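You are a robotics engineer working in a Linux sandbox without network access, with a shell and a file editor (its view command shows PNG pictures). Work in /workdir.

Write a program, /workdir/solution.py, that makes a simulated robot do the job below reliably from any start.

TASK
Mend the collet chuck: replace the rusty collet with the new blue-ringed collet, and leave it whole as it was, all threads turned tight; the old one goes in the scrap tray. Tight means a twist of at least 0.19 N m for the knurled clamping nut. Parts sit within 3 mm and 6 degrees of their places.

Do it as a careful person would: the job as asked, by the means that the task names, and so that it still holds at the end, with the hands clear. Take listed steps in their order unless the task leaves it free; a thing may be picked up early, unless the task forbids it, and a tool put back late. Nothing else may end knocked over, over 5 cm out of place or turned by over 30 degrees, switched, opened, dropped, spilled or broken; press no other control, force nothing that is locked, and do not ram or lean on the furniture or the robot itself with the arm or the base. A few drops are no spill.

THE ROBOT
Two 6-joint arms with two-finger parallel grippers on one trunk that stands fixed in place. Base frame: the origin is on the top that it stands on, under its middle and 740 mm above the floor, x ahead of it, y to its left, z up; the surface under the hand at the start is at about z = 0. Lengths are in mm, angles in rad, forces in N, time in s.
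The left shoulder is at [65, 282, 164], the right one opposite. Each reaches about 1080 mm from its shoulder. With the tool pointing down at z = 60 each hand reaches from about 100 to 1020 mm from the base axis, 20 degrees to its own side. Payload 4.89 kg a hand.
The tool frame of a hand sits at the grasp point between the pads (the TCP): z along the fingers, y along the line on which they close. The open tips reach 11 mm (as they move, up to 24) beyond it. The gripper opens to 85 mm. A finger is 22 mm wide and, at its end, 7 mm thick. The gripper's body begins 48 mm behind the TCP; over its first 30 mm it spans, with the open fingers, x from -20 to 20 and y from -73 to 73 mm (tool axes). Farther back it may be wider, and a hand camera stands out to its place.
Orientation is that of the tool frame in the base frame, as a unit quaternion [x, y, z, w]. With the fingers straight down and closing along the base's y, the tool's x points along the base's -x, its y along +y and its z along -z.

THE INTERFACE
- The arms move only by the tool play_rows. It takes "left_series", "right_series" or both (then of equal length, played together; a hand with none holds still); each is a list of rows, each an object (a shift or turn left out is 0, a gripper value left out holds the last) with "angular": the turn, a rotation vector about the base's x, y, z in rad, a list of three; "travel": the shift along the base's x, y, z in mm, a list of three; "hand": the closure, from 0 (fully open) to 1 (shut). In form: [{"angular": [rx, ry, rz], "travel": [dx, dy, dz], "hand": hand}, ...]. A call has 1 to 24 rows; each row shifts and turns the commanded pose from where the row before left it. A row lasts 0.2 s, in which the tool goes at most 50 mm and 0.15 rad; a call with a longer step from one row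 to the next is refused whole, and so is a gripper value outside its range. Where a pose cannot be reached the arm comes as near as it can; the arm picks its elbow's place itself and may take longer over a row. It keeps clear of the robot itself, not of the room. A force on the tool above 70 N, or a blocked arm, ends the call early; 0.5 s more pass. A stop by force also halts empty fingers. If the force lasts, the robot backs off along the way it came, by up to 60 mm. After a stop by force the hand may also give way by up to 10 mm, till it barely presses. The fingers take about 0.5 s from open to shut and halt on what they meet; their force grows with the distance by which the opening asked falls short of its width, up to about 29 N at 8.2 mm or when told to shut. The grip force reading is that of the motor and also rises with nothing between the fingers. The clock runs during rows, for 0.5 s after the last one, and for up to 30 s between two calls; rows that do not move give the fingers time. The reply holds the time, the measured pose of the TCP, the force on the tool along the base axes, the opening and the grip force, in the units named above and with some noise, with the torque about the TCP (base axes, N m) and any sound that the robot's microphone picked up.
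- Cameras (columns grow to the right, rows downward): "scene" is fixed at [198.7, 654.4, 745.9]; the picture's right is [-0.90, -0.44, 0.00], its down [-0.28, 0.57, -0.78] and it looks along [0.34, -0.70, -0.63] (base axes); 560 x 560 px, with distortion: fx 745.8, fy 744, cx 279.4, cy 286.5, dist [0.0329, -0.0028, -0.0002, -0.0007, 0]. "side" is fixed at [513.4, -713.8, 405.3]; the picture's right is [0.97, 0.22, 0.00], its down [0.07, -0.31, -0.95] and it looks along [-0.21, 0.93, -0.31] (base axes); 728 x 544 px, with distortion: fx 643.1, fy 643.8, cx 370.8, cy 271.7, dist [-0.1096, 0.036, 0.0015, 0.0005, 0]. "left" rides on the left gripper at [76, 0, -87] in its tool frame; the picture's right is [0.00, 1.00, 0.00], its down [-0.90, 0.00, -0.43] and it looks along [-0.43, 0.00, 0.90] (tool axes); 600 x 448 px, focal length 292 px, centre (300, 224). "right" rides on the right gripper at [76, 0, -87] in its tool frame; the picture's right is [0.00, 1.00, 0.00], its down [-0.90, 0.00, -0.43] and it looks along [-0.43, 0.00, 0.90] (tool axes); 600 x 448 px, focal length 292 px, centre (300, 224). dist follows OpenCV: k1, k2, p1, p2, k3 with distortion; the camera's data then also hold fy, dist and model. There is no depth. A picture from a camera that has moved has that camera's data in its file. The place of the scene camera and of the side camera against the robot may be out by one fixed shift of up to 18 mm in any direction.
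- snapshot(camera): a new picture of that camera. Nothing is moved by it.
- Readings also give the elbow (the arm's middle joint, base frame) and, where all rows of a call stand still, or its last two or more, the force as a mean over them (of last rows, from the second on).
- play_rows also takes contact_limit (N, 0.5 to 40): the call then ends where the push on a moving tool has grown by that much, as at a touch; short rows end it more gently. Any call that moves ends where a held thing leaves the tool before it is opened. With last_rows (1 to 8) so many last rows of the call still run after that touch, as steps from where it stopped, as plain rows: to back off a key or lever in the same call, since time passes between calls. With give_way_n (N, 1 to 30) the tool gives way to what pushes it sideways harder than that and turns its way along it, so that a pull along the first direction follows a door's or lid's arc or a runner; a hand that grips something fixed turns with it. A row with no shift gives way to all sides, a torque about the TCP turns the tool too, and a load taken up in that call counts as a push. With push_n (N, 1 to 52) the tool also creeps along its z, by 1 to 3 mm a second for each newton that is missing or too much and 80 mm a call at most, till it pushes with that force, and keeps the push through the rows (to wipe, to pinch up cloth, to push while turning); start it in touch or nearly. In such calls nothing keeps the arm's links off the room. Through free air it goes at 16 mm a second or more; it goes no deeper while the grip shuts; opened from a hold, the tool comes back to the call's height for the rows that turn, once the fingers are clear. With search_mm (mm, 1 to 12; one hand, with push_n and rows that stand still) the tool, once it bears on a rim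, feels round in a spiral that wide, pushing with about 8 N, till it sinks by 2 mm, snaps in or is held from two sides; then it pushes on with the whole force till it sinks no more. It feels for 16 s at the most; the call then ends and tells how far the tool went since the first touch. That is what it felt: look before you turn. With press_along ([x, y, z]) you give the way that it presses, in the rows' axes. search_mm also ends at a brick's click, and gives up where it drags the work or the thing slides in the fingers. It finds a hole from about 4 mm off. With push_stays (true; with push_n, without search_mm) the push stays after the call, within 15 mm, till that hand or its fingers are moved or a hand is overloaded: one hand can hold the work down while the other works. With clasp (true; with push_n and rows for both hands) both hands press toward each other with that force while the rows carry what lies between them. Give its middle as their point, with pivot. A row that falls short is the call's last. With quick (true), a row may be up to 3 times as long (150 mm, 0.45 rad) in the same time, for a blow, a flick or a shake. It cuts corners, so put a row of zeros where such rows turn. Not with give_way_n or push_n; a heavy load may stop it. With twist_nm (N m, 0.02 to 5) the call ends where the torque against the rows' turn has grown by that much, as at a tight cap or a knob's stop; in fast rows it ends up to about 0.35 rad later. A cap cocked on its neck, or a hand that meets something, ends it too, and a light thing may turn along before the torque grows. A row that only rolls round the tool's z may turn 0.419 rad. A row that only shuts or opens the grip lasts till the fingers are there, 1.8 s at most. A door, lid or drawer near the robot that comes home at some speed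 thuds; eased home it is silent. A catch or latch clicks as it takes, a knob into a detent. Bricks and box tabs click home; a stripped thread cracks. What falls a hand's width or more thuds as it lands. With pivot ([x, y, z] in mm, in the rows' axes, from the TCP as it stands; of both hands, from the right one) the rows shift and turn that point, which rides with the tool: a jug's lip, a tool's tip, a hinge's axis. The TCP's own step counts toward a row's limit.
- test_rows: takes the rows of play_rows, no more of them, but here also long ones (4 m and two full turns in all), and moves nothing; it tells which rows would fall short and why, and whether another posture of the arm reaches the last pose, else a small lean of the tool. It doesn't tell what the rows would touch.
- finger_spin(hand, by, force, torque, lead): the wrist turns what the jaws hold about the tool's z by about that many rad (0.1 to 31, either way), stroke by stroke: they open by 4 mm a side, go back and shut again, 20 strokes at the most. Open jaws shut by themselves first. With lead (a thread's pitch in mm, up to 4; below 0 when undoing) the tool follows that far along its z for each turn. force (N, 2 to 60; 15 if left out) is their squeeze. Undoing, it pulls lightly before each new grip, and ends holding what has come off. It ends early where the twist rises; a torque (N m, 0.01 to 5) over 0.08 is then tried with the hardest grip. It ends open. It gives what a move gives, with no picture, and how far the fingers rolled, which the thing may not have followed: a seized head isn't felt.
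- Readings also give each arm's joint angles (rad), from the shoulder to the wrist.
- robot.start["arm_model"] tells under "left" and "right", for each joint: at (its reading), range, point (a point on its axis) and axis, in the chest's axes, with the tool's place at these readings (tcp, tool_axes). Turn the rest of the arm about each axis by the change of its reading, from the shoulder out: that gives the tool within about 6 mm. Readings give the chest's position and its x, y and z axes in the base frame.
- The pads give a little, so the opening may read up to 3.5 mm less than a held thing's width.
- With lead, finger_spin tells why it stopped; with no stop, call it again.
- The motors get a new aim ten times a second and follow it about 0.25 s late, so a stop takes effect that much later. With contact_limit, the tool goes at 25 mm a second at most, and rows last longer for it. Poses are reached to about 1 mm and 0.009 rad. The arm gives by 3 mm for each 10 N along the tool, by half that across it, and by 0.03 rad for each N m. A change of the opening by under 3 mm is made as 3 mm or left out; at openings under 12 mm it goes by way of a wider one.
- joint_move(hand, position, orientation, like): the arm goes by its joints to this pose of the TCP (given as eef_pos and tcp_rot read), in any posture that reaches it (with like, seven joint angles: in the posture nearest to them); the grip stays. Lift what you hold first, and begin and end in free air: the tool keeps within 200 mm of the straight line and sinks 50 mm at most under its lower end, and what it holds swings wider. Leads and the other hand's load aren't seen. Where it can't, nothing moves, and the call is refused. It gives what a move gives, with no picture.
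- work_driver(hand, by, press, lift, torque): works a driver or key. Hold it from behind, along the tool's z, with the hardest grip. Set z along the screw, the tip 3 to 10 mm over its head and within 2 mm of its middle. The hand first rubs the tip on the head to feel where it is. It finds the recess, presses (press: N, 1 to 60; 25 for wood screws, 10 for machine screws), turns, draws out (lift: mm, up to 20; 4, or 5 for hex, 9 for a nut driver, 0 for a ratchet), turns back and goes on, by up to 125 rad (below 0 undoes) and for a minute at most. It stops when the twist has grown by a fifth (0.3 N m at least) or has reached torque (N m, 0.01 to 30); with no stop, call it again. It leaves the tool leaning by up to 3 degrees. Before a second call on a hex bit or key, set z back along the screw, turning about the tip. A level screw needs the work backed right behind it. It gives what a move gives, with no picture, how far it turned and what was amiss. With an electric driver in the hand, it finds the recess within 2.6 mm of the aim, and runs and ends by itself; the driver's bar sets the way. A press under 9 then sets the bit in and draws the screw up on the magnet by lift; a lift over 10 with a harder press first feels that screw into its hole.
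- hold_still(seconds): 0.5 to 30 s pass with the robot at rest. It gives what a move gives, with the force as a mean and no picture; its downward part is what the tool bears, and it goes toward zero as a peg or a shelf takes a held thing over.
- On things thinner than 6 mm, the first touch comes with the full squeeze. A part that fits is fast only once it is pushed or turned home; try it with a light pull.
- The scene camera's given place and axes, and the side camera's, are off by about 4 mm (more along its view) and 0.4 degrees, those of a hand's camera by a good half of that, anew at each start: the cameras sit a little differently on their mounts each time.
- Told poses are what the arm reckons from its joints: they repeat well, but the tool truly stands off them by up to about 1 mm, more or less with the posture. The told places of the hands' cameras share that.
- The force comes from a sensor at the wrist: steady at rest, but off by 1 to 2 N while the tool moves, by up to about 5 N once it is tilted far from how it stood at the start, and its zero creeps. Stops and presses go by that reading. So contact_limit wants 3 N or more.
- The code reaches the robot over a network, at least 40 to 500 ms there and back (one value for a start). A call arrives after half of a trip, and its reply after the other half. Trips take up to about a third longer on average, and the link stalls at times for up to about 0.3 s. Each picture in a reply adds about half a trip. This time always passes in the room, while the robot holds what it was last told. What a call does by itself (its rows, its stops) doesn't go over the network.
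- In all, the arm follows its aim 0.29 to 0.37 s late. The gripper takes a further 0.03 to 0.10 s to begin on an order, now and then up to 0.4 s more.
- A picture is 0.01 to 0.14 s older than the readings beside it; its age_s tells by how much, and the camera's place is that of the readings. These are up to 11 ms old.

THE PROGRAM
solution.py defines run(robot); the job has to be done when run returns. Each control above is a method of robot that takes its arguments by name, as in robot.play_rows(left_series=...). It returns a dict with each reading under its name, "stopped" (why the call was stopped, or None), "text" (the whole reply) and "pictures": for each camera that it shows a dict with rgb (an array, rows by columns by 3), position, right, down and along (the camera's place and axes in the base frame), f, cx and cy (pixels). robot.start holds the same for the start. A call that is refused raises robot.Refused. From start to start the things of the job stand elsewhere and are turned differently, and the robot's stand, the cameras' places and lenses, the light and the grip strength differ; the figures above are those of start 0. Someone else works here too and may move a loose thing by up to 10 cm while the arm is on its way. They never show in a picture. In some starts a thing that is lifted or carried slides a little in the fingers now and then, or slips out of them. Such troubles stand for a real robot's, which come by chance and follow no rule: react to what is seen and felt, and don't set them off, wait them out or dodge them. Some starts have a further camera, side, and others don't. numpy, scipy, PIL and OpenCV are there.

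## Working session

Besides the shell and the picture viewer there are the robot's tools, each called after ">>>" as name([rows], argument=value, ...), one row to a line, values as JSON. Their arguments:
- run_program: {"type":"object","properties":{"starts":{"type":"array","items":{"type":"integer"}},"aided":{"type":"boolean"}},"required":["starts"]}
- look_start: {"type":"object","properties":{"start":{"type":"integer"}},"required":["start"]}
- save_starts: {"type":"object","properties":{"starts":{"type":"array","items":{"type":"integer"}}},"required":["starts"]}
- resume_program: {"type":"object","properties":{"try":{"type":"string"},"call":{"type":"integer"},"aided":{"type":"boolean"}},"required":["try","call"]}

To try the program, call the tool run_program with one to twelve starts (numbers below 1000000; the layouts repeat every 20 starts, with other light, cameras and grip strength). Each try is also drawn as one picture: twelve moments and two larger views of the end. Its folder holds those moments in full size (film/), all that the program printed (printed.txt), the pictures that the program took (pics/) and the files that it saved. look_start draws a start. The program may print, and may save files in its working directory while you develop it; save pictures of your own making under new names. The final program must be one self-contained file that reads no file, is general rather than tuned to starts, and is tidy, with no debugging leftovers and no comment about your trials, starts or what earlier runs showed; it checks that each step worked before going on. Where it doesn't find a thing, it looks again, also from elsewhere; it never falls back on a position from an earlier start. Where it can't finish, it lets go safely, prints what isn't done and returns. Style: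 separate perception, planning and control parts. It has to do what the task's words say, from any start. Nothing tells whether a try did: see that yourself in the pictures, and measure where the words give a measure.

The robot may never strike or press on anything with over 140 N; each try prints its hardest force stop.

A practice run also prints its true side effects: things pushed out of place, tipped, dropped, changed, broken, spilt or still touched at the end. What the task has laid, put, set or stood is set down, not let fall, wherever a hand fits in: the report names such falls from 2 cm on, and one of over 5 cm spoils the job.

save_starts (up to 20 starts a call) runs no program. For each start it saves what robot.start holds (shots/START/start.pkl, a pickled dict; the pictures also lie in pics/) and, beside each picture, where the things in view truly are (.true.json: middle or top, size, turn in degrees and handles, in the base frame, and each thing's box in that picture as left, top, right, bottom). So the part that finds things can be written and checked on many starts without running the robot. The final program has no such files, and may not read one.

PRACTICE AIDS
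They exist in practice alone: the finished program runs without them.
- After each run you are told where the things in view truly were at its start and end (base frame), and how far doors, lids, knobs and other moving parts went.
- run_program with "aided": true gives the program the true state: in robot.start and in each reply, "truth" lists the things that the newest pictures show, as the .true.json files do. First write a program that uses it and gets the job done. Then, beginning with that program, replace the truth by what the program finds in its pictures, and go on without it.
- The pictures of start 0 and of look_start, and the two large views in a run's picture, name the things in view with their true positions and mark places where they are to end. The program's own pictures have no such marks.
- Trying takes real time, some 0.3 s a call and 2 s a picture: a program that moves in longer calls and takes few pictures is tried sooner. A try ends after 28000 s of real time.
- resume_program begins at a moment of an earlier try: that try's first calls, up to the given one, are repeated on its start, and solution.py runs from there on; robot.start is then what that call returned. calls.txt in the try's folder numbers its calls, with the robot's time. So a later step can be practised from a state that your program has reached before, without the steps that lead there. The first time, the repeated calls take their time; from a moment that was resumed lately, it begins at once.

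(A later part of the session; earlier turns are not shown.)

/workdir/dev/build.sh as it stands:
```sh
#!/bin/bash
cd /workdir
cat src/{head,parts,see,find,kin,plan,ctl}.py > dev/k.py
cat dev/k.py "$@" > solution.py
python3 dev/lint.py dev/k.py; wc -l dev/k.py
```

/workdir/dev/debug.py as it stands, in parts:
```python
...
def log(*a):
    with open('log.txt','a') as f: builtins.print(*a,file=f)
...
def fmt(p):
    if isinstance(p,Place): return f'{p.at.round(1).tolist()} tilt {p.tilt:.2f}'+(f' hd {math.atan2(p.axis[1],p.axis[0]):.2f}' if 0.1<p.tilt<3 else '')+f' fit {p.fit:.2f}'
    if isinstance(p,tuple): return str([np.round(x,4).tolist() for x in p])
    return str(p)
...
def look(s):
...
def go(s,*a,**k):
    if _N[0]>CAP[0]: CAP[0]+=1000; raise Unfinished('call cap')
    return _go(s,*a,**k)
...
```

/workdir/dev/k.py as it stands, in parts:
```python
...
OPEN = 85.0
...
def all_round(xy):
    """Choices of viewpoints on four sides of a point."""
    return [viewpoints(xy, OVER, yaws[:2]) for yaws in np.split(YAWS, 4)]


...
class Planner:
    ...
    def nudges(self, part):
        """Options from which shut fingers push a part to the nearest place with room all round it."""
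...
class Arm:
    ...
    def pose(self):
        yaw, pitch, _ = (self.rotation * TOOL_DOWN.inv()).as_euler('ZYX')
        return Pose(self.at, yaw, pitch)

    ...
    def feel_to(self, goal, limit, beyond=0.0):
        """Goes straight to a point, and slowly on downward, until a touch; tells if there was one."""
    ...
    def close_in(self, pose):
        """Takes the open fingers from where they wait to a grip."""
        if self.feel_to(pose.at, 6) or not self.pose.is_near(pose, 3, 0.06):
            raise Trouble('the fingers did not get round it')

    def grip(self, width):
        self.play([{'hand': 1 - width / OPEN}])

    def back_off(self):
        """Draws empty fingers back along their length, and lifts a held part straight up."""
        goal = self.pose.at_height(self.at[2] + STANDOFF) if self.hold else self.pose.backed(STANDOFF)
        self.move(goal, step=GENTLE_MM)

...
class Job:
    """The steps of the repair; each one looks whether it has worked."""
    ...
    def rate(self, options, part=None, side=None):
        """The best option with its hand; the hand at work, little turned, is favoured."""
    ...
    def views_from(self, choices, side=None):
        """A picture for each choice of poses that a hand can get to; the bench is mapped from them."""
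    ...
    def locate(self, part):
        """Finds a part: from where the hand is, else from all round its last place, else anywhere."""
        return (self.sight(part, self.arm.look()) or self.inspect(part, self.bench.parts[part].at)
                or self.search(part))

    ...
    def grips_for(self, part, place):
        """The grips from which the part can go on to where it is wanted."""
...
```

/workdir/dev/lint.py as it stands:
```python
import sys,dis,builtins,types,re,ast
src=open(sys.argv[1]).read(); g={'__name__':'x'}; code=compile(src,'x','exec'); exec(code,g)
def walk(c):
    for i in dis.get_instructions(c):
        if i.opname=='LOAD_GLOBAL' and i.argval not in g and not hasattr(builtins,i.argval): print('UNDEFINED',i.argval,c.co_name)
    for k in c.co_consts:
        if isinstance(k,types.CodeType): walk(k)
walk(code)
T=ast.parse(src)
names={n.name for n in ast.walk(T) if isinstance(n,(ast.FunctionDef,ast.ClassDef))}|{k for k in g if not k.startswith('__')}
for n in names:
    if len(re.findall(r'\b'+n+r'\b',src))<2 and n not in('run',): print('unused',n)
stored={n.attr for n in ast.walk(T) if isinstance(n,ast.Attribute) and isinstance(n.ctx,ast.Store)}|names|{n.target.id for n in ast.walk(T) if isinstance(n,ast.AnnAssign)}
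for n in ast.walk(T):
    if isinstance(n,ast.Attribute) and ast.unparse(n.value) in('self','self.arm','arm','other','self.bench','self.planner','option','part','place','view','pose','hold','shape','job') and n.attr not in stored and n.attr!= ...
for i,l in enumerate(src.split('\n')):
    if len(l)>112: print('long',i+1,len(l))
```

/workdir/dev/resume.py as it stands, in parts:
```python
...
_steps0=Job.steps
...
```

```bash
cd /workdir; cat src/plan.py; cat dev/resume.py; cat dev/mkresume.py
```

```text
# ======================================================================
# Planning: free room, grips and ways
# ======================================================================

class BenchMap:
    """What has been seen of the bench top, and where the things of the job are."""

    def __init__(self):
        self.grid = level_grid(0)
        self.free = np.zeros(self.grid.shape[:2], bool)
        self.chuck = None
        self.tray = None
        self.parts = {}

    def disc(self, xy, radius):
        return np.linalg.norm(self.grid[..., :2] - xy[:2], axis=-1) < radius

    def add(self, view):
        self.free |= view.sample(bare_bench(view), self.grid) > 0.5

    def heights(self, without=None):
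        """A height for each cell. What is wide and not known is taken to rise away from the robot."""
        if self.chuck is None:
            return np.full(self.free.shape, TALLEST)
        known = [(self.chuck, radius, height) for radius, height in CHUCK_STEPS]
        in_tray = depth_in_tray(self.tray, self.grid)
        unknown = ~self.free & (in_tray < -20)
        for part, place in self.parts.items():
            reach = part.radius + part.half * math.sin(place.tilt) / 2
            unknown &= ~self.disc(place.at, reach + 12)
            if part is not without:
                known.append((place.at, reach, solid(part, place)[:, 2].max()))
        for at, radius, _ in known:
            unknown &= ~self.disc(at, radius)
        unknown = ndimage.binary_opening(unknown, iterations=2)
        wide = cv2.morphologyEx(unknown.astype(np.uint8), cv2.MORPH_OPEN, np.ones((41, 41)))
        rise = np.zeros(wide.shape)
        for row in range(1, len(rise)):
            rise[row] = (rise[row - 1] + 1.45 * CELL) * wide[row] * (self.grid[row, 0, 0] > self.chuck[0])
        walls = TRAY_SIZE[2] * (abs(in_tray) < 7)
        heights = np.max([SMALL * unknown, np.minimum(rise, TALLEST), walls], axis=0)
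        for at, radius, height in known:
            heights = np.maximum(heights, height * self.disc(at, radius))
        return heights

    def straddles_tray(self, points):
        """Whether points reach down on both sides of the tray's wall."""
        low = points[points[:, 2] < TRAY_SIZE[2]]
        return len(low) > 0 and 0 < (depth_in_tray(self.tray, low) > 2).mean() < 1

    def gap_finder(self, without=None):
        """A function that gives the level gap from points to whatever is as high as they are."""
        heights = self.heights(without)
        gaps = CELL * np.array([cv2.distanceTransform((heights <= z).astype(np.uint8), cv2.DIST_L2, 5)
                                - cv2.distanceTransform((heights > z).astype(np.uint8), cv2.DIST_L2, 5)
                                for z in range(0, int(HIGH), 6)]).clip(-100, 100)

        def gap(points):
            cells = (points - self.grid[0, 0] - 3 * UP) / [CELL, CELL, 6] + [0.5, 0.5, 0]
            i, j, level = np.clip(cells, 0, np.array(gaps.shape)[[1, 2, 0]] - 1).astype(int).T
            return gaps[level, i, j]

        return gap


class Option(NamedTuple):
    """A pose that a hand might go to."""
    pose: Pose
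    cost: float = 0.0                   # what speaks against it, in mm of room
    short: np.ndarray = np.zeros(3)     # from the pose to where the hand stops first
    width: float = OPEN                 # the opening of empty fingers there
    side: str = ''
    then: tuple = ()                    # options that will be needed next

    @property
    def stop(self):
        return self.pose._replace(at=self.pose.at + self.short)

    @property
    def way(self):
        return [self.pose, self.stop, self.stop.at_height(max(OVER, self.stop.at[2]))]


class Hold(NamedTuple):
    """A part in a hand: its middle and its axis in the tool's frame."""
    part: Part
    at: np.ndarray
    axis: np.ndarray

    @classmethod
    def of(cls, part, place, at, rotation):
        return cls(part, rotation.inv().apply(place.at - at), rotation.inv().apply(place.axis))

    def place(self, at, rotation):
        return Place(at + rotation.apply(self.at), rotation.apply(self.axis))

    @property
    def endwise(self):
        return abs(self.axis[1]) > 0.7

    @property
    def width(self):
        return 2 * (self.part.half if self.endwise else self.part.radius)

    def centred(self):
        """The hold after the closing fingers have squared the part and pushed it to their middle."""
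        axis = unit(self.axis * ([0, 1, 0] if self.endwise else [1, 0, 1]))
        return self._replace(at=self.at * [1, 0, 1], axis=axis)

    @property
    def swing(self):
        """The pitch of the tool at which the part is upright; none will do if it is held by its ends."""
        return math.inf if self.endwise else math.atan2(self.axis[0], -self.axis[2])

    def standing_on(self, foot, yaw):
        """The tool's pose that rests the part on a point: upright if it can, else lying or upside down."""
        pitches = [self.swing - math.copysign(tilt, self.swing) for tilt in (0, self.part.lying, math.pi)]
        pitch = next((pitch for pitch in pitches if abs(pitch) < MAX_LEAN + 0.28), 0.0)
        pose = Pose(np.zeros(3), yaw, float(np.clip(pitch, -MAX_LEAN, MAX_LEAN)))
        place = self.place(pose.at, pose.rotation)
        depth = solid(self.part, place)[:, 2].min()
        if foot[2] <= TRAY_FLOOR:
            depth = min(depth, -lowest_grip(self.width, pose.pitch))
        return pose._replace(at=foot - point(place.at, depth))


def gripping(part, place, yaw, pitch=0.0):
    """The option that has a part's waist or its ends between the pads, with the tips above the ground."""
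    rotation = Pose(place.at, yaw, pitch).rotation
    hold = Hold.of(part, place, place.at, rotation)
    askew = math.acos(np.clip(-hold.axis[2], -1, 1))
    pose = Pose(place.at if hold.endwise else place.at + part.waist * place.axis, yaw, pitch)
    pose = pose.backed(tip_reach(hold.width) - (part.bite - 7 * askew if askew < 0.45 else 6.0))
    ground = np.clip(solid(part, place)[:, 2].min(), 0, TRAY_FLOOR)
    pose = pose.at_height(max(pose.at[2], ground + lowest_grip(hold.width, pitch)))
    swings = int(askew > MAX_LEAN + 0.1) + int(askew > 3 * MAX_LEAN)
    cost = 35 * min(askew, 0.6) + 21 * swings + 5 * abs(pitch) + 2 * hold.endwise
    return Option(pose, cost, -STANDOFF * rotation.apply(UP), hold.width + PLAY)


def grips(part, place):
    """Grips square to a part's axis, from which a swing rights it; and by the ends, if it lies and is long."""
    lean = MAX_LEAN - 0.05
    if place.tilt < 0.15:
        shallow = part is RING or place.at[2] > 2 * part.half
        turns = itertools.product(YAWS, PITCHES[:3] if shallow else PITCHES)
    elif place.tilt > math.pi - 0.15:
        turns = itertools.product(YAWS, (*PITCHES[:3], -lean, lean))
    else:
        heading = math.atan2(place.axis[1], place.axis[0])
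        turns = [turn for pitch in (min(place.tilt, lean), 0.3, 0.0, -0.3)
                 for turn in ((heading, pitch), (heading + math.pi, -pitch))]
        if part.half > part.radius and abs(place.axis[2]) < 0.3:
            turns += itertools.product((heading - math.pi / 2, heading + math.pi / 2), PITCHES)
    return [gripping(part, place, yaw, pitch) for yaw, pitch in turns]


def setting_down(hold, spot, yaw, height):
    """The option that rests a part on a spot; one that is yet to be righted needs room for the swing."""
    pose = hold.standing_on(spot, yaw)
    place = hold.place(pose.at, pose.rotation)
    leans = (-MAX_LEAN, MAX_LEAN) if place.tilt > 1 and hold.part is not OLD else ()
    swing = tuple(gripping(hold.part, place, yaw + hold.endwise * math.pi / 2, lean) for lean in leans)
    return Option(pose, short=height * UP, width=hold.width + PLAY, then=swing)


def tray_spots(tray):
    """Points on the tray's floor where a collet stands clear of the walls, each with a cost."""
    return [(tray.at, 0.0)] + [(tray.at + TRAY_PLAY * np.array([math.cos(a), math.sin(a), 0]), 4.0)
                               for a in ROUND[::8]]


def viewpoints(xy, z, yaws=YAWS):
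    """Poses at one height from which a hand's camera has a point well in view."""
    return [Option(Pose(point(xy, z) + past * np.array([math.cos(yaw), math.sin(yaw), 0]), yaw),
                   abs(past) / 10) for yaw in yaws for past in (0, -60, 100)]


def all_round(xy):
    """Choices of viewpoints on four sides of a point."""
    return [viewpoints(xy, OVER, yaws[:2]) for yaws in np.split(YAWS, 4)]


def distinct(start, stops):
    """The stops of a way, less those that lead no farther than the one before."""
    return [stop for before, stop in zip([start] + stops, stops) if not before.is_near(stop, 3, 0.03)]


class Planner:
    """Picks hands, poses and ways that keep clear of the things on the bench and of the robot."""

    def __init__(self, shapes, bench, cameras):
        self.shapes, self.bench = shapes, bench
        self.cameras = [(at, at, CAMERA) for at in cameras]
        self.parks = {side: [pose for pose in shape.parks() if not self.crowding(side, [pose])]
                      or list(shape.parks()) for side, shape in shapes.items()}
        self.parked = {side: [link for pose in poses for link in shapes[side].links(pose)]
                       for side, poses in self.parks.items()}
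        self.failures = []

    def crowding(self, side, poses):
        """How far an arm in these poses reaches into the room round the fixed cameras."""
        return max([0.0] + [-segment_gaps(links, self.cameras).min()
                            for links in map(self.shapes[side].links, poses) if links and self.cameras])

    def room_by_park(self, side, poses):
        """For each park of the other arm, the least gap that it leaves to these poses."""
        count = len(self.parks[OTHER[side]])
        gaps = [segment_gaps(links, self.parked[OTHER[side]]).min(0).reshape(count, -1).min(1)
                for links in map(self.shapes[side].links, poses) if links]
        return np.min(gaps + [np.full(count, 1000.0)], axis=0)

    def route(self, start, end):
        """Stops from start to end: up, across no farther out than the chuck, and down."""
        if start.at_height(end.at[2]).is_near(end, 25, 0.25):
            return [end]
        z = max(OVER, min(start.at[2], end.at[2]))
        if end.at[2] >= HIGH:
            z = max(z, HIGH)
        stops = [start.at_height(max(z, start.at[2])), end.at_height(max(z, end.at[2]))]
        if start.at[2] > HIGH - 10:
            stops[1] = end.at_height(max(HIGH, end.at[2]))
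        elif z < HIGH and abs(end.at[1] - start.at[1]) > 100:
            lane = self.bench.chuck[0] + 50
            stops[1:1] = [stop._replace(at=np.array([lane, *stop.at[1:]]))
                          for stop in stops if stop.at[0] > lane + 60]
        return distinct(start, stops + [end])

    def low_route(self, side, start, end, hold):
        """Stops that take a part no higher than need be, so that it can't fall far; or None."""
        gap = self.bench.gap_finder(hold.part)
        way = [self.shapes[side].between(start, end, share).at_height(0) for share in np.linspace(0, 1, 30)]
        loads = [solid(hold.part, hold.place(pose.at, pose.rotation)) for pose in way]
        points = np.vstack(loads + [hand_points(pose, hold.width) for pose in way])
        for z in np.arange(SMALL - points[:, 2].min(), OVER, 2):
            if gap(points + z * UP).min() > 12:
                ends = [pose.at_height(max(z + HEADROOM, pose.at[2])) for pose in (start, end)]
                return distinct(start, ends + [end])
        return None

    def routes(self, side, start, end, hold):
        """The direct ways, then one that turns the hand over the chuck, where both arms have room."""
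        low = self.low_route(side, start, end, hold) if hold else None
        if low is not None:
            yield low
        yield self.route(start, end)
        if self.bench.chuck is None:
            return
        shape, hub = self.shapes[side], point(self.bench.chuck, OVER)
        first, second = (Pose(hub, shape.heading(hub) + shape.roll(pose), pose.pitch) for pose in (start, end))
        yield self.route(start, first) + self.route(first, second) + self.route(second, end)

    def best(self, options, without=None):
        """The option with the most room for its cost, or None; what failed before comes last."""
        gap = self.bench.gap_finder(without)
        rated = []
        for option in options:
            shape, pose = self.shapes[option.side], option.pose
            cost = option.cost + 30 * max(0.0, abs(shape.roll(pose)) - 2.4)
            for old in self.failures:
                if old.side == option.side and level_gap(old.pose.at, pose.at) < 40:
                    cost += 30 if pose.is_near(old.pose, 40, 0.2) else 5
            way = [stop for step in (option, *option.then) for stop in step.way]
            points = np.vstack([hand_points(step.pose, step.width) for step in (option, *option.then)])
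            room = min(AMPLE, gap(points).min() + 8, *map(shape.room, way))
            if (room > -AMPLE and gap(hand_points(option.stop, option.width)).min() > 0
                    and not self.bench.straddles_tray(points)):
                rated.append((room, cost, way, option))
        best_score, best = -math.inf, None
        for room, cost, way, option in sorted(rated, key=lambda r: r[1] - r[0]):
            if room - cost <= best_score:
                break
            score = (min(room, self.room_by_park(option.side, way).max() - KEEP_OFF)
                     - cost - self.crowding(option.side, way) / 4)
            if score > best_score:
                best_score, best = score, option
        return best

    def lookouts(self):
        """High poses from which the hand cameras see the bench, the most telling first."""
        for x, y, yaw, pitch in ((400, 210, 0, 0.62), (350, 130, 0, 0.1), (330, 380, 0, 0.3),
                                 (330, 240, -1.2, 0), (330, 240, 1.2, 0), (520, 200, 0, 0.3)):
            for side, shape in self.shapes.items():
                yield Option(Pose(np.array([x, shape.sign * y, HIGH]), shape.sign * yaw, pitch), side=side)

    def spinner(self):
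        """The hand that has the most room to turn all the way round over the chuck."""
        poses = [Pose(point(self.bench.chuck, SEAT[NUT]), yaw) for yaw in YAWS]
        return max(self.shapes, key=lambda side: min(
            np.median([self.shapes[side].room(pose) for pose in poses]),
            self.room_by_park(side, poses).max()))

    def free_spots(self, side, without, count=8):
        """Bare spots near the chuck that a hand reaches well, each with a cost."""
        spots = self.bench.grid[::6, ::6].reshape(-1, 3)
        offsets = spots[:, :2] - self.bench.chuck
        costs = (0.08 * np.linalg.norm(offsets, axis=1) + 0.1 * np.maximum(offsets[:, 0] - 40, 0)
                 + 0.02 * np.linalg.norm(spots - self.bench.parts[without].at, axis=1)
                 - np.minimum(self.bench.gap_finder(without)(spots), 80))
        shape, found = self.shapes[side], []
        for i in np.argsort(costs)[:600]:
            if spots[i, 0] < 90 or any(level_gap(spots[i], other) < 45 for other, _ in found):
                continue
            way = Option(Pose(point(spots[i], 30), shape.heading(spots[i]))).way[1:]
            if min(*map(shape.room, way), self.room_by_park(side, way).max() - KEEP_OFF) > AMPLE:
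                found.append((spots[i], costs[i]))
                if len(found) == count:
                    break
        return found

    def nudges(self, part):
        """Options from which shut fingers push a part to the nearest place with room all round it."""
        place, gap = self.bench.parts[part], self.bench.gap_finder(part)
        body, options = solid(part, place), []
        least = min(gap(body).min(), 0) - CELL
        middle = point(place.at, max(place.at[2] - 8, 2.0) + lowest_grip(0, 0))
        for heading in ROUND:
            way = direction(heading, math.pi / 2)
            rear = middle + ((body - place.at) @ way).min() * way
            for length in range(30, 170, 10):
                room = gap(body + length * way).min()
                if room < least or self.bench.straddles_tray(body + length * way):
                    break
                if room > 15:
                    for yaw in heading + ROUND[::12]:
                        push = [Option(Pose(rear + ahead * way, yaw), length / 10, STANDOFF * UP, 0.0)
                                for ahead in np.linspace(-24, length - 10, 4)]
                        options.append(push[0]._replace(then=tuple(push[1:])))
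                    break
        return options

    def room_beside(self, side, way, other):
        """The least gap between an arm on a way and the other arm in a pose."""
        waiting = self.shapes[OTHER[side]].links(other)
        return min((segment_gaps(links, waiting).min() for links in map(self.shapes[side].links, way)
                    if links and waiting), default=0.0)

    def parks_clear_of(self, side, way, other):
        """Where the other arm may wait while this one goes a way; nowhere if it is clear already."""
        now = self.room_beside(side, way, other)
        if now > AMPLE:
            return []
        parks, gaps = self.parks[OTHER[side]], self.room_by_park(side, way)
        scores = np.minimum(gaps, 90) - [0.01 * np.linalg.norm(park.at - other.at) for park in parks]
        return [parks[i] for i in np.argsort(-scores)[:4] if gaps[i] > now + 5]



import base64,zlib
_S=pickle.loads(zlib.decompress(base64.b64decode(b'eJztW32MFGcZn7s9WNpCDy1BROzeH1qxAYqhKVBrZsNVtpZCC63BUhWPY2HPHnewt9veUeiOqUBJtw3tDSaFptCqqEi0Ao1QGnaqiaUptUiwCVZhaowVaOqooIMMM87M+z7vvF87s/AHwYbnj7t5P57n+T3P73nf+VytZeOYdiWU1fr4asuSYj6vV0f3lJctH5i0sLO3mJ+0rNxd6uooFjsG9OrwhcV8Z29PX6lY7izpg3p1SDhTr6Z7FqMpg/osZY3e3rRIX6fP08fPapq9Y+oavTCkOmRxaWB5PtBpLn9BX/84Gk5Vm1bpc+bMudPzJfwzSynpi9bP2DHVh1RxFFo8S+GlSexLu0wz4/ITFEX1hK6KxtjwTGGGpC/DOvd4V0E8DtfXys1SPSyoO8M2sTR5nsFiATElzcg05ZwYRpi4JmNak/jxgu4U3eQitaNGhZplCk0GUuSqlQXENSNJ0a6aWHwK12QgRW2VmmWyqWAIbaXbdCochUkFTxWVGi5hdCoofJMDSJZUyWQ9U66uDQfACkONwxmJiidlBgO2TMnjSKDCcMIcaSQrLD6GhCgMNTRvy5RsjoTIVasZ5kiTKHkCYHCVcsKptiSmsOAqdAfJoGc0wQRuSpg/pvS98zh41Q6BO3XwsVkHgP6OFFozBHaR+4xoJ8iqEU5FUbFoHIXPOiysCqIKJ5CNShOyjsnJeFqqnitL6CGMIqpkUblCjwMFh6jCbdawwafCJVWqNZEIuKhsnnLgNxhS60UlmAF6/aE0mcHNsXh8QK+HqZJVoMt3OECvPztD+VbpSSafPw2C8rA1S3Tl1MGnBkcVAMNHZXC5cUlQmCpMMDPJ4etPg6CAKpsAZlwxrk0Cx8LhQ2mxrjJcG+ZgTCbxTZtmCY/wYaqwGca0J99f1IgqQ8y6P8Y0HZI/MGcTM5QYbDPCZzJUca5YJZMYdhmqOFesUPljqUrHKFH4gKqoIuuKReFL0z2tMUpR/Xkmtq5ICObEIFOAKlNGMCtOlC2caLJNxYhGQsBUwcmrEqMU1ShQZSanwonsYqqizaMRfEBVA1VhU/jStKs4fF5kF6jSkvGZxC5QZSfnz414AXa0ZHwGsQtUSa8RWHFI3cAGiF3FKSFX6CyPo7cTk46nBEdAFbITGxRCE0wHqlB2MrFKdoQPAhHOZ3JXTUgdZioJOwVe5JVwLiTaTagJZBf5MEkhmIlKNqBxopzFF1IgGlSARuxb8ewiV014qgp9TpISOeW5SUmjxYUQjERUtOBkO0mkSiV+TdQRMzHVEnESylsuRlIpyMSKX35yuSCqiJgXRBWWy50q9yNJ1YWtKiyXO1VXVhUR+zKn6uJWlXaFKpD/N6pcrYGEslQp05IvzsJ5tOXocjdemA1Q9nhEJixVSvIVMZpHU2UqydepgVh0DE7yHQWeR1OlJV98o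3m0YYukwqnUmR+KTRt2o1TE14qEqox/9FiskoSqIKNmAr4M7Reqwk7AJ1LlK7jxmTflVGmZOvPxPClVCdfgcqoSzns2u6qAqqSbTZoqUrX8MyVOGKocoMqJXyXsZYUGVCXcAmo0VSQVZrwrhipSteTxmqNqkn2VTS+pWk1hHh3xiWEuK0jVWgrzlE98WK5SLahaF+7VTKyUYZRkVLVGt13w5kh4KcCEiKvWgqxrClkzzDzaNalaiMOUu1LqURUaMyAVbFR1qUpFVgRXbj2q8L04CBuVJqXKxqmAoLhylFPl4W2avK7jtg45VSauiui9EZcKJkSMz4WSkyuxG6ABxWZiqsAVt8Y0YQNUkU+VjooLij1XbQHmTPaBLIePXVV7IwRpDF+BQmHw0a7PRYe4W5Pisy/mCtC7dPdVF3cFqF25r8Jy5RaYyOV+X/XRXFXWZf5g6RJugJfwGeAVqohQVCXc4VBCUdX4Dk9TpTWMlaLKbORGOxRLWQX2HfH6oY64yjDqLYh4LSAXI5qGr1ZuSlayI0iW/MJIJtElV/Qd0yeSlKi3QBrRUqx4JSfCZyqUJL1Zg3Huqz01RsmK8LFKcbuBG9k0lARf0Vsmg+CzFV54rbc9MhXwSb6E5PJhk6MIhyZqVVitdXBgEnumqMS5ssCIQ/Dxn0qKYblk+UTrT6KUYbVMmGrF4eNWphO9uwR8YtKFtGvgygB8kqTz+GxwZRN8kqTzO36UAMAnfh4rUGXCXBPUZUnnqHIBcLRVSpT49U9OAVrkUxSVVSIXLuRcJUs6v4mCB3KukiWdp4oUAwFqSJQynBaYIecqWdJ5qsi6AOSypPP4HIXcS0KYDeAzyOcbGfCdjM8GV3CukuKrCKmAj3oq0CEKv+HCQyBClSzpfCmRh0DstxWcqEIq4ANAFayIwpcS+bINRmRJF051Gvl2AbVlSRfw2eR5SQZcJ+MLkhxOB6pkSsLJwFTgM5MKpEaUDKfk4j6gSpp04TpUw64wVdKkC6UU4ENfBKnEiCCSUkKumO8AOeGpcsCSSX+yyYsqUVI8QpU8KGFXgk5MlTQonioD8mPRX9fykmGVyDscTJVsTxLwuSRUg31sF4sPBZEiVMmVOHwW6aU/hOaFKyXAU8FUmXJXFRk+n3ZElTwTdfD5wYZUyeGxn/xXonylwqcVdZTYXz+odBG01ldif/1AR9FUL+VcqRspmk/JD16ioUj8S0UKX1pe5uGQJOVY6pRRIB7jipYx9ZUYqupPY4UpJbNRLZqqmDBYYXYlo0ElhqqGXdH46uwmCfjku10CvoazTpdSvZUniOzj82Rh8BkNKjGl1GgqLgYft5NpjWmxSg3mj8l5o0FxZ4LGlDh8Bjuol/RF1SGdhXLng3qhpZAOfgVYuAr/BnBWs9+4ttq8ZBr9w7/bZD/8ax858Zvuvxa4fdn2ti7l+DX3G6HlllLw40LRcMpvfHp9O9o/Jvdlw//3rMDgRmYD5fpaq+YvGDH5Yz+onT5/7PndZ/+upr8+asoN256+LdRqrg7t6+zo7ijqgwj8zRH4wvUi9PaWlpf7VX2tP2OdXh2yvKNY6tODH1Ve3ZN/uK2zt7s7X0qKoO3bKIJsJ/qv3JIQgZwpSw20ctD04VxTKhTLfaW2YlfP0kZBKNPx/1EIxO20wVRPOTEarQsbeADzMaWxaDT2v1XjoxkexDKQnNP+N5ecO/BmOfvLM+8s/tytS427TjcPu3PEpAQULw6889sf/uGQuu3mkyd3bfywdvgXx7Z971dGmNPCZL6OpaUwTNvzlSn9a45AOZSrLR3FZagcWrrzS2SghyL3k2+cMWH6qYmHa7/e23yibeSZ2tqfvjJs/wnF+PETT702t9pZGzy9ffPufXn1W9q1946ZMleVB9OMrI3cvWN3j3WmL/v9oXfftHY0Wk1r/fIsdi0txKFwr3vUeulrR9Vj5mfH3bfptPrcA7setcuHa+N/f8/O96Z3qPfvHnb3xGfuUo8Mn3d03OszEIpPrvUjTfmR6jjKanNvj06Yqw5Z1rs4301lIThq7ijp39DH59RjX579/smFa3LqnmcO/nv/1ONEL6eeeavt5y9aC3Lqf766+UvpA7Ny6tnPHN5Ze3c20cr7IXX0LM0HpgJrRvrV9aevHt+fy+KDfNBb+++6rg8m/CWfU72Zr/7t3i+ODHuJHzgIe9UXju+dtnmekssO/evHH9sw4yiy8M+e9u0D+36Wy17XOnbL/ofeyNf3Zgzrvf3pzz++IZfFB3kf5fLerp4SoMzOwZ6zK7MSCEZ6Sii5bHEQHVzIcHb+zCWB5LL9u/C8lSue9WUTGn5k1UFf3splH5we9uayqydT2g+bGNqCCXgeM7x6OR6e/SzWfgidsvwgWzr6u/ogRiG7uZpFp/lPN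5zoP3L+dE79YNV3X/7jb1Q2CFGbJSleuwbDNekwUYrm3XjLn0+Na5+ItMeiRq420xr65J5XXs+pgDzvnxy6uxbnwyjXI8lXU6XO5TqXnW2Yg+5xYRbz1atKvb3dCzv68yRDkA/K4VgZDPCeUzEeFAQZBpQkv/kyLHR/oRUGQ2OHKi9sfXtMU662dfQd2fdWbKFW2dm2DRPNEZ/KqfbWTdtv/d2T0SoDrXxh4+W9vgrP8yvLkK6s7PyDqKiNFSdQ+V7Q8B19aEEZA8/htbGyiugNh1fuw8OVd/HCe+Q+anjVa8im0T8JFwcz/J0lqNcYOICLqDwKDecLP6q7qFRmUR2ae2rN9Xvm5dQP//GTc+93P3FhiypeuwbDNfkw9BIzzKIiLmtiuRZeolZTYSeXjTfwPlPoQptYYTe/fuThCCkirhMBlcvlSf8DLcnTkw==')))
_N[0]=135; CAP[0]=135+300
_init=Job.__init__
def init(s,robot):
    robot.start.setdefault('arm_model',_S['model']); _init(s,robot); b=s.bench
    b.free=np.unpackbits(_S['free'])[:b.free.size].reshape(b.free.shape)>0; b.chuck=_S['chuck']; b.tray=Place(*_S['tray'])
    b.parts={p:Place(*_S['parts'][p.name]) for p in (NEW,OLD,RING,NUT)}
    for k,(m,c) in _S['arms'].items(): s.arms[k].mount,s.arms[k].chuck=m,c
    s.arm=s.arms[_S['arm']]; s.screwed_on=_S['on']; s.option=Option(s.arm.pose)
Job.__init__=init
_steps0=Job.steps
Job.steps=lambda s:_steps0(s)[3:6+1]
# mkresume.py run call first_step last_step  -> dev/resume.py
import sys,re,base64,zlib; sys.path.insert(0,'dev')
from common import *
from k import *
run,call,a,b=sys.argv[1],*map(int,sys.argv[2:5]); start=int(run.split('start')[1])
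f=f'runs/{run}/states.pkl'
if os.path.exists(f):
    S=pickle.load(open(f,'rb')); S=S[max(n for n in S if n<=call)]
else:
    V={n:m for n,m in views(run).items() if n<=call}; B=BenchMap(); S=dict(parts={},arms={},on=0.0)
    for n,m in V.items():
        if 'views_from' in m['who']: B.add(vw(m))
        S['arms'][m['side']]=(m['mount'],m['chuck']); S['arm']=m['side']
        for key,p in (('blue',NEW),('rusty',OLD),('brass',RING),('nut',NUT)):
            t=tplace(m,key)
            if t: S['parts'][p.name]=(np.array(t['centre'],float),UP,0.0)
        t=tplace(m,'tray')
        if t: S['tray']=(point(t['centre'],4),UP,1.0)
    cal=[eval(l.split('calibrate')[1].split('  (')[0].strip()) for l in open(f'runs/{run}/log.txt') if 'calibrate' in l]
    order=[]
    for m in V.values():
        if 'measure_chuck' in m['who'] and m['side'] not in order: order.append(m['side'])
    for side,c in zip(order,cal): S['arms'][side]=(np.array(c[0]),np.array(c[1]))
    S.update(free=np.packbits(B.free),chuck=np.array(cal[-1][1]))
d=pickle.load(open(f'shots/{start%20}/start.pkl','rb')); S['model']=d['arm_model']
open('dev/resume.py','w').write(f'''
import base64,zlib
_S=pickle.loads(zlib.decompress(base64.b64decode({base64.b64encode(zlib.compress(pickle.dumps(S)))!r})))
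_N[0]={call}; CAP[0]={call}+300
_init=Job.__init__
def init(s,robot):
    robot.start.setdefault('arm_model',_S['model']); _init(s,robot); b=s.bench
    b.free=np.unpackbits(_S['free'])[:b.free.size].reshape(b.free.shape)>0; b.chuck=_S['chuck']; b.tray=Place(*_S['tray'])
    b.parts={{p:Place(*_S['parts'][p.name]) for p in (NEW,OLD,RING,NUT)}}
    for k,(m,c) in _S['arms'].items(): s.arms[k].mount,s.arms[k].chuck=m,c
    s.arm=s.arms[_S['arm']]; s.screwed_on=_S['on']; s.option=Option(s.arm.pose)
Job.__init__=init
_steps0=Job.steps
Job.steps=lambda s:_steps0(s)[{a}:{b}+1]
''')
```

```bash
cd /workdir; cat src/head.py src/parts.py src/kin.py; cat dev/debug.py; cat dev/tnudge.py
```

```text
"""Mends the collet chuck: nut and thrust ring off, rusty collet to the tray, new one in, shut tight.

Things are found by fitting their outlines to the pictures of the hand cameras. Each part is
looked at again just before it is gripped, in the fingers, and after it has been put down.
"""
import collections
import contextlib
import itertools
import math
from functools import cache, cached_property
from typing import NamedTuple

import cv2
import numpy as np
from scipy import ndimage
from scipy.optimize import least_squares, minimize
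from scipy.spatial.transform import Rotation

UP = np.array([0.0, 0.0, 1.0])
LEVEL = np.eye(3)[:2]
ROUND = np.linspace(0, 2 * math.pi, 48, endpoint=False)


def unit(v):
    return v / (np.linalg.norm(v, axis=-1, keepdims=True) + 1e-12)


def point(xy, z):
    return np.array([xy[0], xy[1], z], float)


def direction(heading, tilt):
    return np.array([math.sin(tilt) * math.cos(heading), math.sin(tilt) * math.sin(heading), math.cos(tilt)])


def level_gap(a, b):
    return math.hypot(a[0] - b[0], a[1] - b[1])


def wrap(angle):
    return (angle + math.pi) % (2 * math.pi) - math.pi


# ======================================================================
# The parts
# ======================================================================

class Part(NamedTuple):
    """A turned part. Lengths are in mm, heights count from its middle."""
    name: str
    profile: tuple          # (radius, height) from the lower bore edge round the outside to the upper
    colours: tuple          # of the faces between those corners; None where it tells nothing
    marking: str = ''       # the colour that it is known by
    fit: float = 0.0        # the least edge fit that counts as seeing it
    waist: float = 0.0      # the height at which it is gripped
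    bite: float = 0.0       # how far the finger tips reach beyond the waist
    lip: float = 0.0        # the length of a bore that is short enough to see through

    @property
    def radius(self):
        return max(r for r, _ in self.profile)

    @property
    def half(self):
        return self.profile[-1][1]

    @property
    def lying(self):
        """Its tilt when it lies on its side."""
        (r0, z0), (r1, z1) = self.profile[1:3]
        return math.atan2(z1 - z0, r1 - r0)


class Place(NamedTuple):
    """Where a part's middle is, which way its top points, and how well its edges fit there."""
    at: np.ndarray
    axis: np.ndarray = UP
    fit: float = 0.0

    @property
    def tilt(self):
        return math.acos(np.clip(self.axis[2], -1, 1))

    def change_to(self, other):
        """How far the part has moved from here to there, in mm; a turn counts as at its rim."""
        return np.linalg.norm(other.at - self.at) + 20 * np.linalg.norm(other.axis - self.axis)

    def agrees_with(self, other):
        """Whether two sightings show the same place; a fallen part is seen less sharply."""
        return other is not None and self.change_to(other) < (4 if self.tilt < 0.15 else 8)


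COLLET = ((8, -22), (12.3, -21.8), (16.5, 10), (16.5, 16.3), (16.5, 19), (14.5, 22.3), (7.9, 22))
NEW = Part('new collet', COLLET, ('steel', None, 'blue', None, None, 'steel'), 'blue',
           fit=0.36, waist=14.5, bite=4.0)
OLD = NEW._replace(name='rusty collet', colours=('rust', 'rust', None, None, 'rust', 'rust'),
                   marking='rust', fit=0.3)
RING = Part('thrust ring', ((10.9, -2.6), (20.0, -4.7), (20.5, 3.6), (19.2, 4.8), (10.9, 4.7)),
            ('brass', 'brass', None, 'brass'), 'brass', fit=0.4, bite=10.0, lip=7.3)
NUT = Part('nut', ((22, -19), (29, -17.5), (29, 16.4), (26, 19.4), (13.4, 19)),
           ('black',) * 4, 'black', fit=0.36, waist=3.0, bite=12.0, lip=4.3)
FLANGE = Part('flange', ((51.5, -1.5), (50.7, 0)), (None,))

GROOVE = (16.0, 3.8)                                                 # under the ring: radius, depth
PITCH = 1.5                                                          # of the nut's thread
THREAD_TURNS = 4.0
SEAT = {FLANGE: 28.5, OLD: 69.0, NEW: 69.0, RING: 94.3, NUT: 85.0}   # middles in the whole chuck
REST = {**SEAT, NUT: SEAT[NUT] + PITCH * THREAD_TURNS}               # and when they are just put on
ENTRY = {NEW: 77.0, RING: 91.0, NUT: 99.0}                           # the chuck's top before that
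CHUCK_STEPS = ((88, 18), (53, 36), (31, 62), (20, 76))               # its bulk as (radius, height)
TIGHT = 0.19                                                         # N m
TRAY_SIZE = (138.0, 108.0, 30.0)
TRAY_FLOOR = 4.0
TRAY_PLAY = 20.0                                                     # a collet may stand off its middle
BENCH = ((-80.0, 720.0), (-640.0, 640.0))                            # the x and y that are mapped
CELL = 3.0


# ======================================================================
# Planning: arm geometry
# ======================================================================

TOOL_DOWN = Rotation.from_quat([0, 1, 0, 0])
OTHER = {'left': 'right', 'right': 'left'}
YAWS = ROUND[::3]
PITCHES = (0.0, -0.3, 0.3, -0.55, 0.55)
MAX_LEAN = 0.82
AMPLE = 25.0        # more room than this is no better
KEEP_OFF = 20.0     # what the arms keep between each other by themselves
CAMERA = 90.0       # the room that is left round a fixed camera
OPEN = 85.0
PLAY = 21.0         # how much wider than a part the fingers come to it and leave it
STANDOFF = 55.0     # how far short of a grip the hand stops to look
OVER = 168.0        # a TCP height at which the hand passes well over the chuck
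HIGH = 340.0        # one at which it passes over all that stands on the bench
SMALL = 52.0        # the height that small things on the bench are taken to have
TALLEST = 280.0     # the height that nothing on the bench is taken to exceed
HEADROOM = 11.0     # under a part that is carried
POST = [((0, 0, 0), (0, 0, 100), 48), ((-90, 0, 110), (55, 0, 110), 28),
        ((0, 0, 100), (-220, 0, 1100), 27)]


class Pose(NamedTuple):
    """A TCP pose: fingers down, leant by pitch about their closing line, turned by yaw."""
    at: np.ndarray
    yaw: float = 0.0
    pitch: float = 0.0

    @property
    def rotation(self):
        return Rotation.from_euler('ZY', [self.yaw, self.pitch]) * TOOL_DOWN

    def backed(self, distance):
        return self._replace(at=self.at - self.rotation.apply([0, 0, distance]))

    def at_height(self, z):
        return self._replace(at=point(self.at, z))

    def is_near(self, other, distance, angle):
        return (np.linalg.norm(other.at - self.at) < distance
                and (self.rotation.inv() * other.rotation).magnitude() < angle)


def tip_reach(width):
    """How far the finger tips stand beyond the TCP at an opening."""
    return math.sqrt(57.15 ** 2 - (width / 2 - 5) ** 2) - 32.1


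def lowest_grip(width, pitch):
    """The TCP's height over a surface at which the fingers just reach down to it."""
    return tip_reach(width) * math.cos(pitch) + 11 * abs(math.sin(pitch))


def hand_solids(width):
    """The corners of convex solids that hold the fingers and the gripper's body, in the tool's frame."""
    tip, gap = tip_reach(width), width / 2
    knuckle = min(gap + 30, 73)
    pad = [(gap, tip), (gap + 8, tip), (gap, tip - 38), (gap + 14, tip - 22), (gap + 20, tip - 45)]
    link = [(gap + 2, tip - 38), (knuckle, tip - 48), (73, -48), (8, -52)]
    body = [(0, -48), (40, -48), (40, -60), (0, -60)]
    return [np.array([(x, side * y, z) for y, z in shape for x in (-depth, depth)])
            for shape, depth in ((pad, 12), (link, 16), (body, 18)) for side in (-1, 1)]


@cache
def hand_surface(width):
    """Points all over the fingers, the gripper, the housings beside it and the wrist."""
    between = [(a + b) / 2 for corners in hand_solids(width)
               for a, b in itertools.combinations_with_replacement(corners, 2)]
    housings = itertools.product(np.linspace(-78, 96, 10), (-20, 0, 20), (-72, -105))
    wrist = [(42 * math.cos(a), 42 * math.sin(a), z) for a in ROUND[::4] for z in range(-240, -80, 25)]
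    return np.array([*between, *housings, *wrist])


def hand_points(pose, width):
    return pose.at + pose.rotation.apply(hand_surface(width))


def segment_gaps(a, b):
    """Gaps between all pairs of two lists of capsules (start, end, radius)."""
    a0, a1, ra = (np.array(v, float) for v in zip(*a))
    b0, b1, rb = (np.array(v, float) for v in zip(*b))
    along_a = a0[:, None] + np.linspace(0, 1, 15)[None, :, None] * (a1 - a0)[:, None]
    rel, run = along_a[:, :, None] - b0, b1 - b0
    share = np.clip((rel * run).sum(-1) / ((run * run).sum(-1) + 1e-9), 0, 1)
    return np.linalg.norm(rel - share[..., None] * run, axis=-1).min(1) - ra[:, None] - rb


class ArmShape:
    """Where the links of one arm stand, elbow up, for a pose of its tool."""

    def __init__(self, model, chest):
        joints = np.array(model['point']) + chest
        across = np.array(model['axis'][1])
        self.base = joints[0]
        self.sign = 1.0 if self.base[1] > chest[1] else -1.0

        def span(a, b):
            return np.linalg.norm(np.cross(joints[b] - joints[a], across))

        self.upper, self.fore, self.wrist = span(1, 3), span(3, 4), span(4, 6) / math.sqrt(2)
        self.offset = abs((joints[5] - self.base) @ across)
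        self.tool = np.linalg.norm(model['tcp'] + chest - joints[6]) + self.wrist
        self.roll_limit = model['range'][6][1]

    def heading(self, xy):
        """The direction in which the arm points with its wrist over xy."""
        dx, dy = xy[0] - self.base[0], xy[1] - self.base[1]
        return math.atan2(dy, dx) + self.sign * math.asin(min(1.0, self.offset / math.hypot(dx, dy)))

    def roll(self, pose):
        """The last joint's turn away from the middle of its range."""
        return wrap(pose.yaw - self.heading(pose.at))

    def links(self, pose):
        """The arm as capsules from its foot to its fingers, or None out of reach."""
        x, y, z = pose.rotation.as_matrix().T
        head = pose.at - self.tool * z
        heading = self.heading(head)
        ahead = np.array([math.cos(heading), math.sin(heading), 0])
        inward = self.sign * np.cross(ahead, UP)
        neck = np.cross(self.sign * inward, z)
        if np.linalg.norm(neck) < 0.35 or -x @ unit(neck) < math.cos(self.roll_limit):
            return None
        knuckle = head - self.wrist * unit(neck)
        out, up = (knuckle - self.base) @ ahead, knuckle[2] - self.base[2]
        reach = math.hypot(out, up)
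        if out < 40 or not 170 < reach < self.upper + self.fore - 12:
            return None
        lift = math.atan2(up, out) + math.acos(
            (self.upper ** 2 + reach ** 2 - self.fore ** 2) / (2 * self.upper * reach))
        elbow = self.base + self.upper * (math.cos(lift) * ahead + math.sin(lift) * UP)
        wrist = knuckle - self.offset * inward
        side = self.offset * inward
        return [(point(self.base, 0), self.base, 72),
                (self.base, self.base + 1.2 * side, 66),
                (self.base + side, elbow + side, 56),
                (elbow, elbow + 1.2 * side, 66),
                (elbow, wrist, 46),
                (wrist - 0.2 * side, knuckle, 46),
                (knuckle + 0.25 * (knuckle - head), head, 46),
                (head - 25 * z, pose.at - 85 * z, 44),
                (pose.at - 88 * z - 55 * x, pose.at - 88 * z + 76 * x, 24),
                (pose.at - 52 * z - 52 * y, pose.at - 52 * z + 52 * y, 24),
                (pose.at - 38 * y, pose.at + 38 * y, 20)]

    def room(self, pose):
        """How far the arm is from the rest of the robot and from its inner reach; below 0 if beyond."""
        links = self.links(pose)
        if links is None:
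            return -1000.0
        return min(segment_gaps(links[6:], links[:3]).min(), segment_gaps(links[8:], links[4:5]).min(),
                   segment_gaps(links[1:], POST).min(), level_gap(links[6][1], self.base) - self.offset - 10)

    def between(self, start, end, share):
        """A pose on the way from start to end, on an arc round the arm's foot."""
        def polar(pose):
            d = pose.at - self.base
            return np.array([math.atan2(d[1], d[0]), math.hypot(d[0], d[1]), pose.at[2],
                             self.roll(pose), pose.pitch])

        angle, radius, z, roll, pitch = polar(start) + share * (polar(end) - polar(start))
        at = point(self.base[:2] + radius * np.array([math.cos(angle), math.sin(angle)]), z)
        return Pose(at, self.heading(at) + roll, pitch)

    def sweep(self, start, end):
        """About how far the tool turns on that way."""
        return (abs(self.roll(end) - self.roll(start)) + abs(end.pitch - start.pitch)
                + abs(self.heading(end.at) - self.heading(start.at)))

    def along(self, stops):
        """Poses all along the way through some stops."""
        poses = []
        for start, end in zip(stops, stops[1:]):
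            count = math.ceil(max(np.linalg.norm(end.at - start.at) / 60, self.sweep(start, end) / 0.5))
            poses += [self.between(start, end, (i + 1) / count) for i in range(count)]
        return poses or list(stops)

    def parks(self):
        """Poses in which the arm can wait, high over its own side of the bench."""
        for angle, radius, z in itertools.product(np.arange(-0.6, 1.0, 0.25), (260, 340, 440),
                                                  (HIGH, HIGH + 150, HIGH + 300)):
            at = point(self.base[:2] + radius * np.array([math.cos(angle), self.sign * math.sin(angle)]), z)
            pose = Pose(at, self.heading(at))
            if self.sign * at[1] > 240 and self.room(pose) > 10 and all(
                    max(abs(a[1]), abs(b[1])) + r < 700 for a, b, r in self.links(pose)):
                yield pose




# ---- dev only
import builtins, pickle, time, traceback
def log(*a):
    with open('log.txt','a') as f: builtins.print(*a,file=f)
def print(*a):
    log('PRINT',*a); builtins.print(*a)
def fmt(p):
    if isinstance(p,Place): return f'{p.at.round(1).tolist()} tilt {p.tilt:.2f}'+(f' hd {math.atan2(p.axis[1],p.axis[0]):.2f}' if 0.1<p.tilt<3 else '')+f' fit {p.fit:.2f}'
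    if isinstance(p,tuple): return str([np.round(x,4).tolist() for x in p])
    return str(p)
_N=[0]; META=[]
_call=Arm.call
def call(s,control,**kw):
    try: return _call(s,control,**kw)
    finally:
        _N[0]+=1; p=s.pose
        who=[f.name for f in traceback.extract_stack()[:-1] if f.name not in('play','<lambda>','bring','<genexpr>')][-3:]
        log(_N[0],s.side[0],'/'.join(who),s.reply['t'],p.at.tolist(),round(p.yaw,2),round(p.pitch,2),'F',s.read('contact_force').tolist(),'Tz',s.read('torque')[2],'w',s.width,s.reply.get('fingers rolled',''),(s.reply['stopped'] or '')[:75])
Arm.call=call
_look=Arm.look
def look(s):
    _N[0]+=1; log(_N[0],'  LOOK',s.side)
    META.append(dict(n=_N[0],side=s.side,at=s.at,quat=s.read('tcp_rot'),w=s.width,mount=s.mount,chuck=s.chuck,hold=s.hold and (s.hold.part.name,s.hold.at,s.hold.axis),who=[f.name for f in traceback.extract_stack()[:-1]][-4:]))
    real=s.robot
    class P:
        def snapshot(_,**k):
            r=real.snapshot(**k); T=[t for t in r.get('truth',[]) if 'centre' in t]; META[-1]['truth']=T
            for t in T:
                key=(np.round(np.array(t['centre'])/3).tolist(),round(t.get('tilt',0)/3))
                if LAST.get(t['name'],key)!=key and not s.hold: log('      TRUE',t['name'],t['centre'],'yaw',t.get('yaw'),'tilt',t.get('tilt'))
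                LAST[t['name']]=key
            return r
    s.robot=P()
    try: return _look(s)
    finally:
        s.robot=real; pickle.dump(META,open('views.pkl','wb'))
LAST={}
Arm.look=look
def wrapf(name):
    f=globals()[name]
    def g(*a,**k):
        t=time.process_time(); r=f(*a,**k)
        part=next((x for x in a if isinstance(x,Part)),None)
        ex=''
        if name=='find_held' and r: ex='d %s'%(r.at-a[2].at).round(1).tolist()
        if name=='find_on_chuck' and r: ex='d %s'%(r.at-point(a[2],SEAT[part])).round(1).tolist()
        if part and isinstance(r,Place) and name!='find_leaning': ex+=' col %.2f'%colour_fit(a[0],part,r)
        if name=='find_again' and not (r and r.tilt>0.1): return r
        log('     ',name,part.name if part else '',[fmt(x)+' c%.2f'%colour_fit(a[0],part,x) for x in r] if isinstance(r,list) else fmt(r),ex,'(%.1fs)'%(time.process_time()-t)); return r
    globals()[name]=g
for _n in 'find_chuck calibrate find_on_chuck find_loose find_held find_tray find_in_tray is_bare find_leaning find_again'.split(): wrapf(_n)

_cf=Arm.can_follow
def can_follow(s,way):
    _N[0]+=1; r=_cf(s,way)
    if not r: log(_N[0],'  CANNOT',s.side,way[-1].at.round(),round(way[-1].yaw,2),round(way[-1].pitch,2),len(way))
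    return r
Arm.can_follow=can_follow

CAP=[650]
_go=Job.go
def go(s,*a,**k):
    if _N[0]>CAP[0]: CAP[0]+=1000; raise Unfinished('call cap')
    return _go(s,*a,**k)
Job.go=go
_note=Job.note
def note(s,part,place,views):
    r=_note(s,part,place,views)
    if r and part is RING and (r.tilt>0.1 or place.tilt>0.1): log('      noted',fmt(r))
    return r
Job.note=note
_rb=Planner.room_beside
def room_beside(s,side,way,other):
    r=_rb(s,side,way,other)
    if r<10 and traceback.extract_stack()[-2].name=='travel': log('      BESIDE',side,round(r),way[-1].at.round())
    return r
Planner.room_beside=room_beside
STATES={}
_fetch=Job.fetch
def fetch(s,part):
    b=s.bench
    STATES[_N[0]]=dict(free=np.packbits(b.free),chuck=b.chuck,tray=tuple(b.tray),parts={p.name:tuple(v) for p,v in b.parts.items()},arms={k:(a.mount,a.chuck) for k,a in s.arms.items()},arm=s.arm.side,on=s.screwed_on)
    pickle.dump(STATES,open('states.pkl','wb')); log('FETCH',part.name,'at call',_N[0])
    return _fetch(s,part)
Job.fetch=fetch
import k,numpy as np,collections
from tfall import *
def grippable(part,pl):
    B.parts={part:pl}
    return PL.best([o._replace(side=s) for o in k.grips(part,pl) for s in sh],part) is not None
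def two(a):
    i,part=a; part=[k.OLD,k.NUT][part]
    pl=sample(part,np.random.default_rng(i)); first=pl; hist=[]
    for n in range(4):
        if grippable(part,pl): return part.name,n,hist
        o=PL.best([o._replace(side=s) for o in PL.nudges(part) for s in sh],part)
        if o is None: return part.name,'none',hist+[(pl.at-k.point(B.chuck,0)).round().tolist(),pl.axis.round(1).tolist()]
        way=k.unit(o.then[0].pose.at-o.pose.at); L=np.linalg.norm(o.then[0].pose.at-o.pose.at)-14
        hit=any(collides(part,pl._replace(at=pl.at+d*way)) for d in np.arange(10,L,10))
        g=B.gap_finder(part)
        hist.append(((pl.at-k.point(B.chuck,0))[:2].round().tolist(),(L*way[:2]).round().tolist(),'hit' if hit else '',round(min(g(k.hand_points(x.pose,0.0)).min() for x in (o,o.then[0])))))
        pl=pl._replace(at=pl.at+L*way)
    return part.name,'stuck',hist
if __name__=='__main__':
    R=Pool().map(two,[(i,p) for p in range(2) for i in range(150)])
    print(collections.Counter(r[:2] for r in R))
    for r in R:
        if r[1]: print(r)
```

```bash
cd /workdir; cat > dev/force_nudge.py <<'EOF'

_FORCED=[1]
def make_way_to(self, part):
    place = self.bench.parts[part]
    views = self.views_from(all_round(place.at))
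    trays = [tray for tray in map(find_tray, views) if tray and tray.fit > 0.5]
    self.bench.tray = max(trays, key=lambda tray: tray.fit, default=self.bench.tray)
    if _FORCED and _FORCED.pop() or self.rate(self.grips_for(part, place), part) is None:
        opts=self.planner.nudges(part); log('NUDGES',len(opts),fmt(place))
        option = self.go(opts, part)
        log('NUDGE',option.pose,option.then[-1].pose)
        self.arm.close_in(option.pose)
        self.arm.look()
        self.arm.feel_to(option.then[-1].pose.at, 6)
        self.arm.look()
        self.arm.back_off()
        self.arm.grip(OPEN)
    return self.locate(part)
Job.make_way_to=make_way_to
Job.steps=lambda s:_steps0(s)[3:4]
EOF
dev/build.sh dev/debug.py dev/resume.py dev/force_nudge.py; ls runs | tail -12
```

```text
ATTR? sum 522
1712 dev/k.py
035_start128
035_start129
035_start130
035_start131
036_start131
037_start131
038_start131
039_start131
040_start131
041_start131
042_start131
043_start128
```

>>> resume_program(try="035_start128", call=135, aided=true)

```text
start 128: the program ran to its end; ended at 537 s after 57 calls; force stops 0; side effects: none; picture: runs/044_start128/film.png
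truly, at the start (base frame, mm): new blue-ringed collet middle [209.0, 154.0, 22.0], turned -36.0 degrees; brass thrust ring middle [320.0, -100.0, 94.0], turned -90.0 degrees; knurled clamping nut middle [320.0, -100.0, 85.0], turned -90.0 degrees; scrap tray top [307.0, -278.0, 4.0], turned -86.0 degrees; new green-ringed collet middle [340.0, 86.0, 27.0], turned -90.0 degrees; new yellow-ringed collet middle [340.0, 214.0, 27.0], turned -90.0 degrees; leaflet middle [585.0, -199.0, 133.0], turned -96.0 degrees; masking tape middle [660.0, 420.0, 13.0], turned -72.0 degrees
truly, at the end (base frame, mm): new blue-ringed collet middle [209.0, 154.0, 22.0], turned -36.0 degrees; brass thrust ring middle [209.0, 25.0, 5.0], turned -135.0 degrees; knurled clamping nut middle [204.0, -108.0, 19.0], turned 140.0 degrees; rusty collet middle [301.0, -301.0, 19.0], turned 141.0 degrees; scrap tray top [303.0, -303.0, 4.0], turned -90.0 degrees; new yellow-ringed collet middle [340.0, 214.0, 27.0], turned -90.0 degrees; scrap tray middle [303.0, -303.0, 15.0], turned -90.0 degrees; new green-ringed collet middle [340.0, 86.0, 27.0], turned -90.0 degrees; leaflet middle [585.0, -199.0, 133.0], turned -96.0 degrees
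Done: put the rusty collet in the tray.
The nut bore a twist of 0.00 N m.
```

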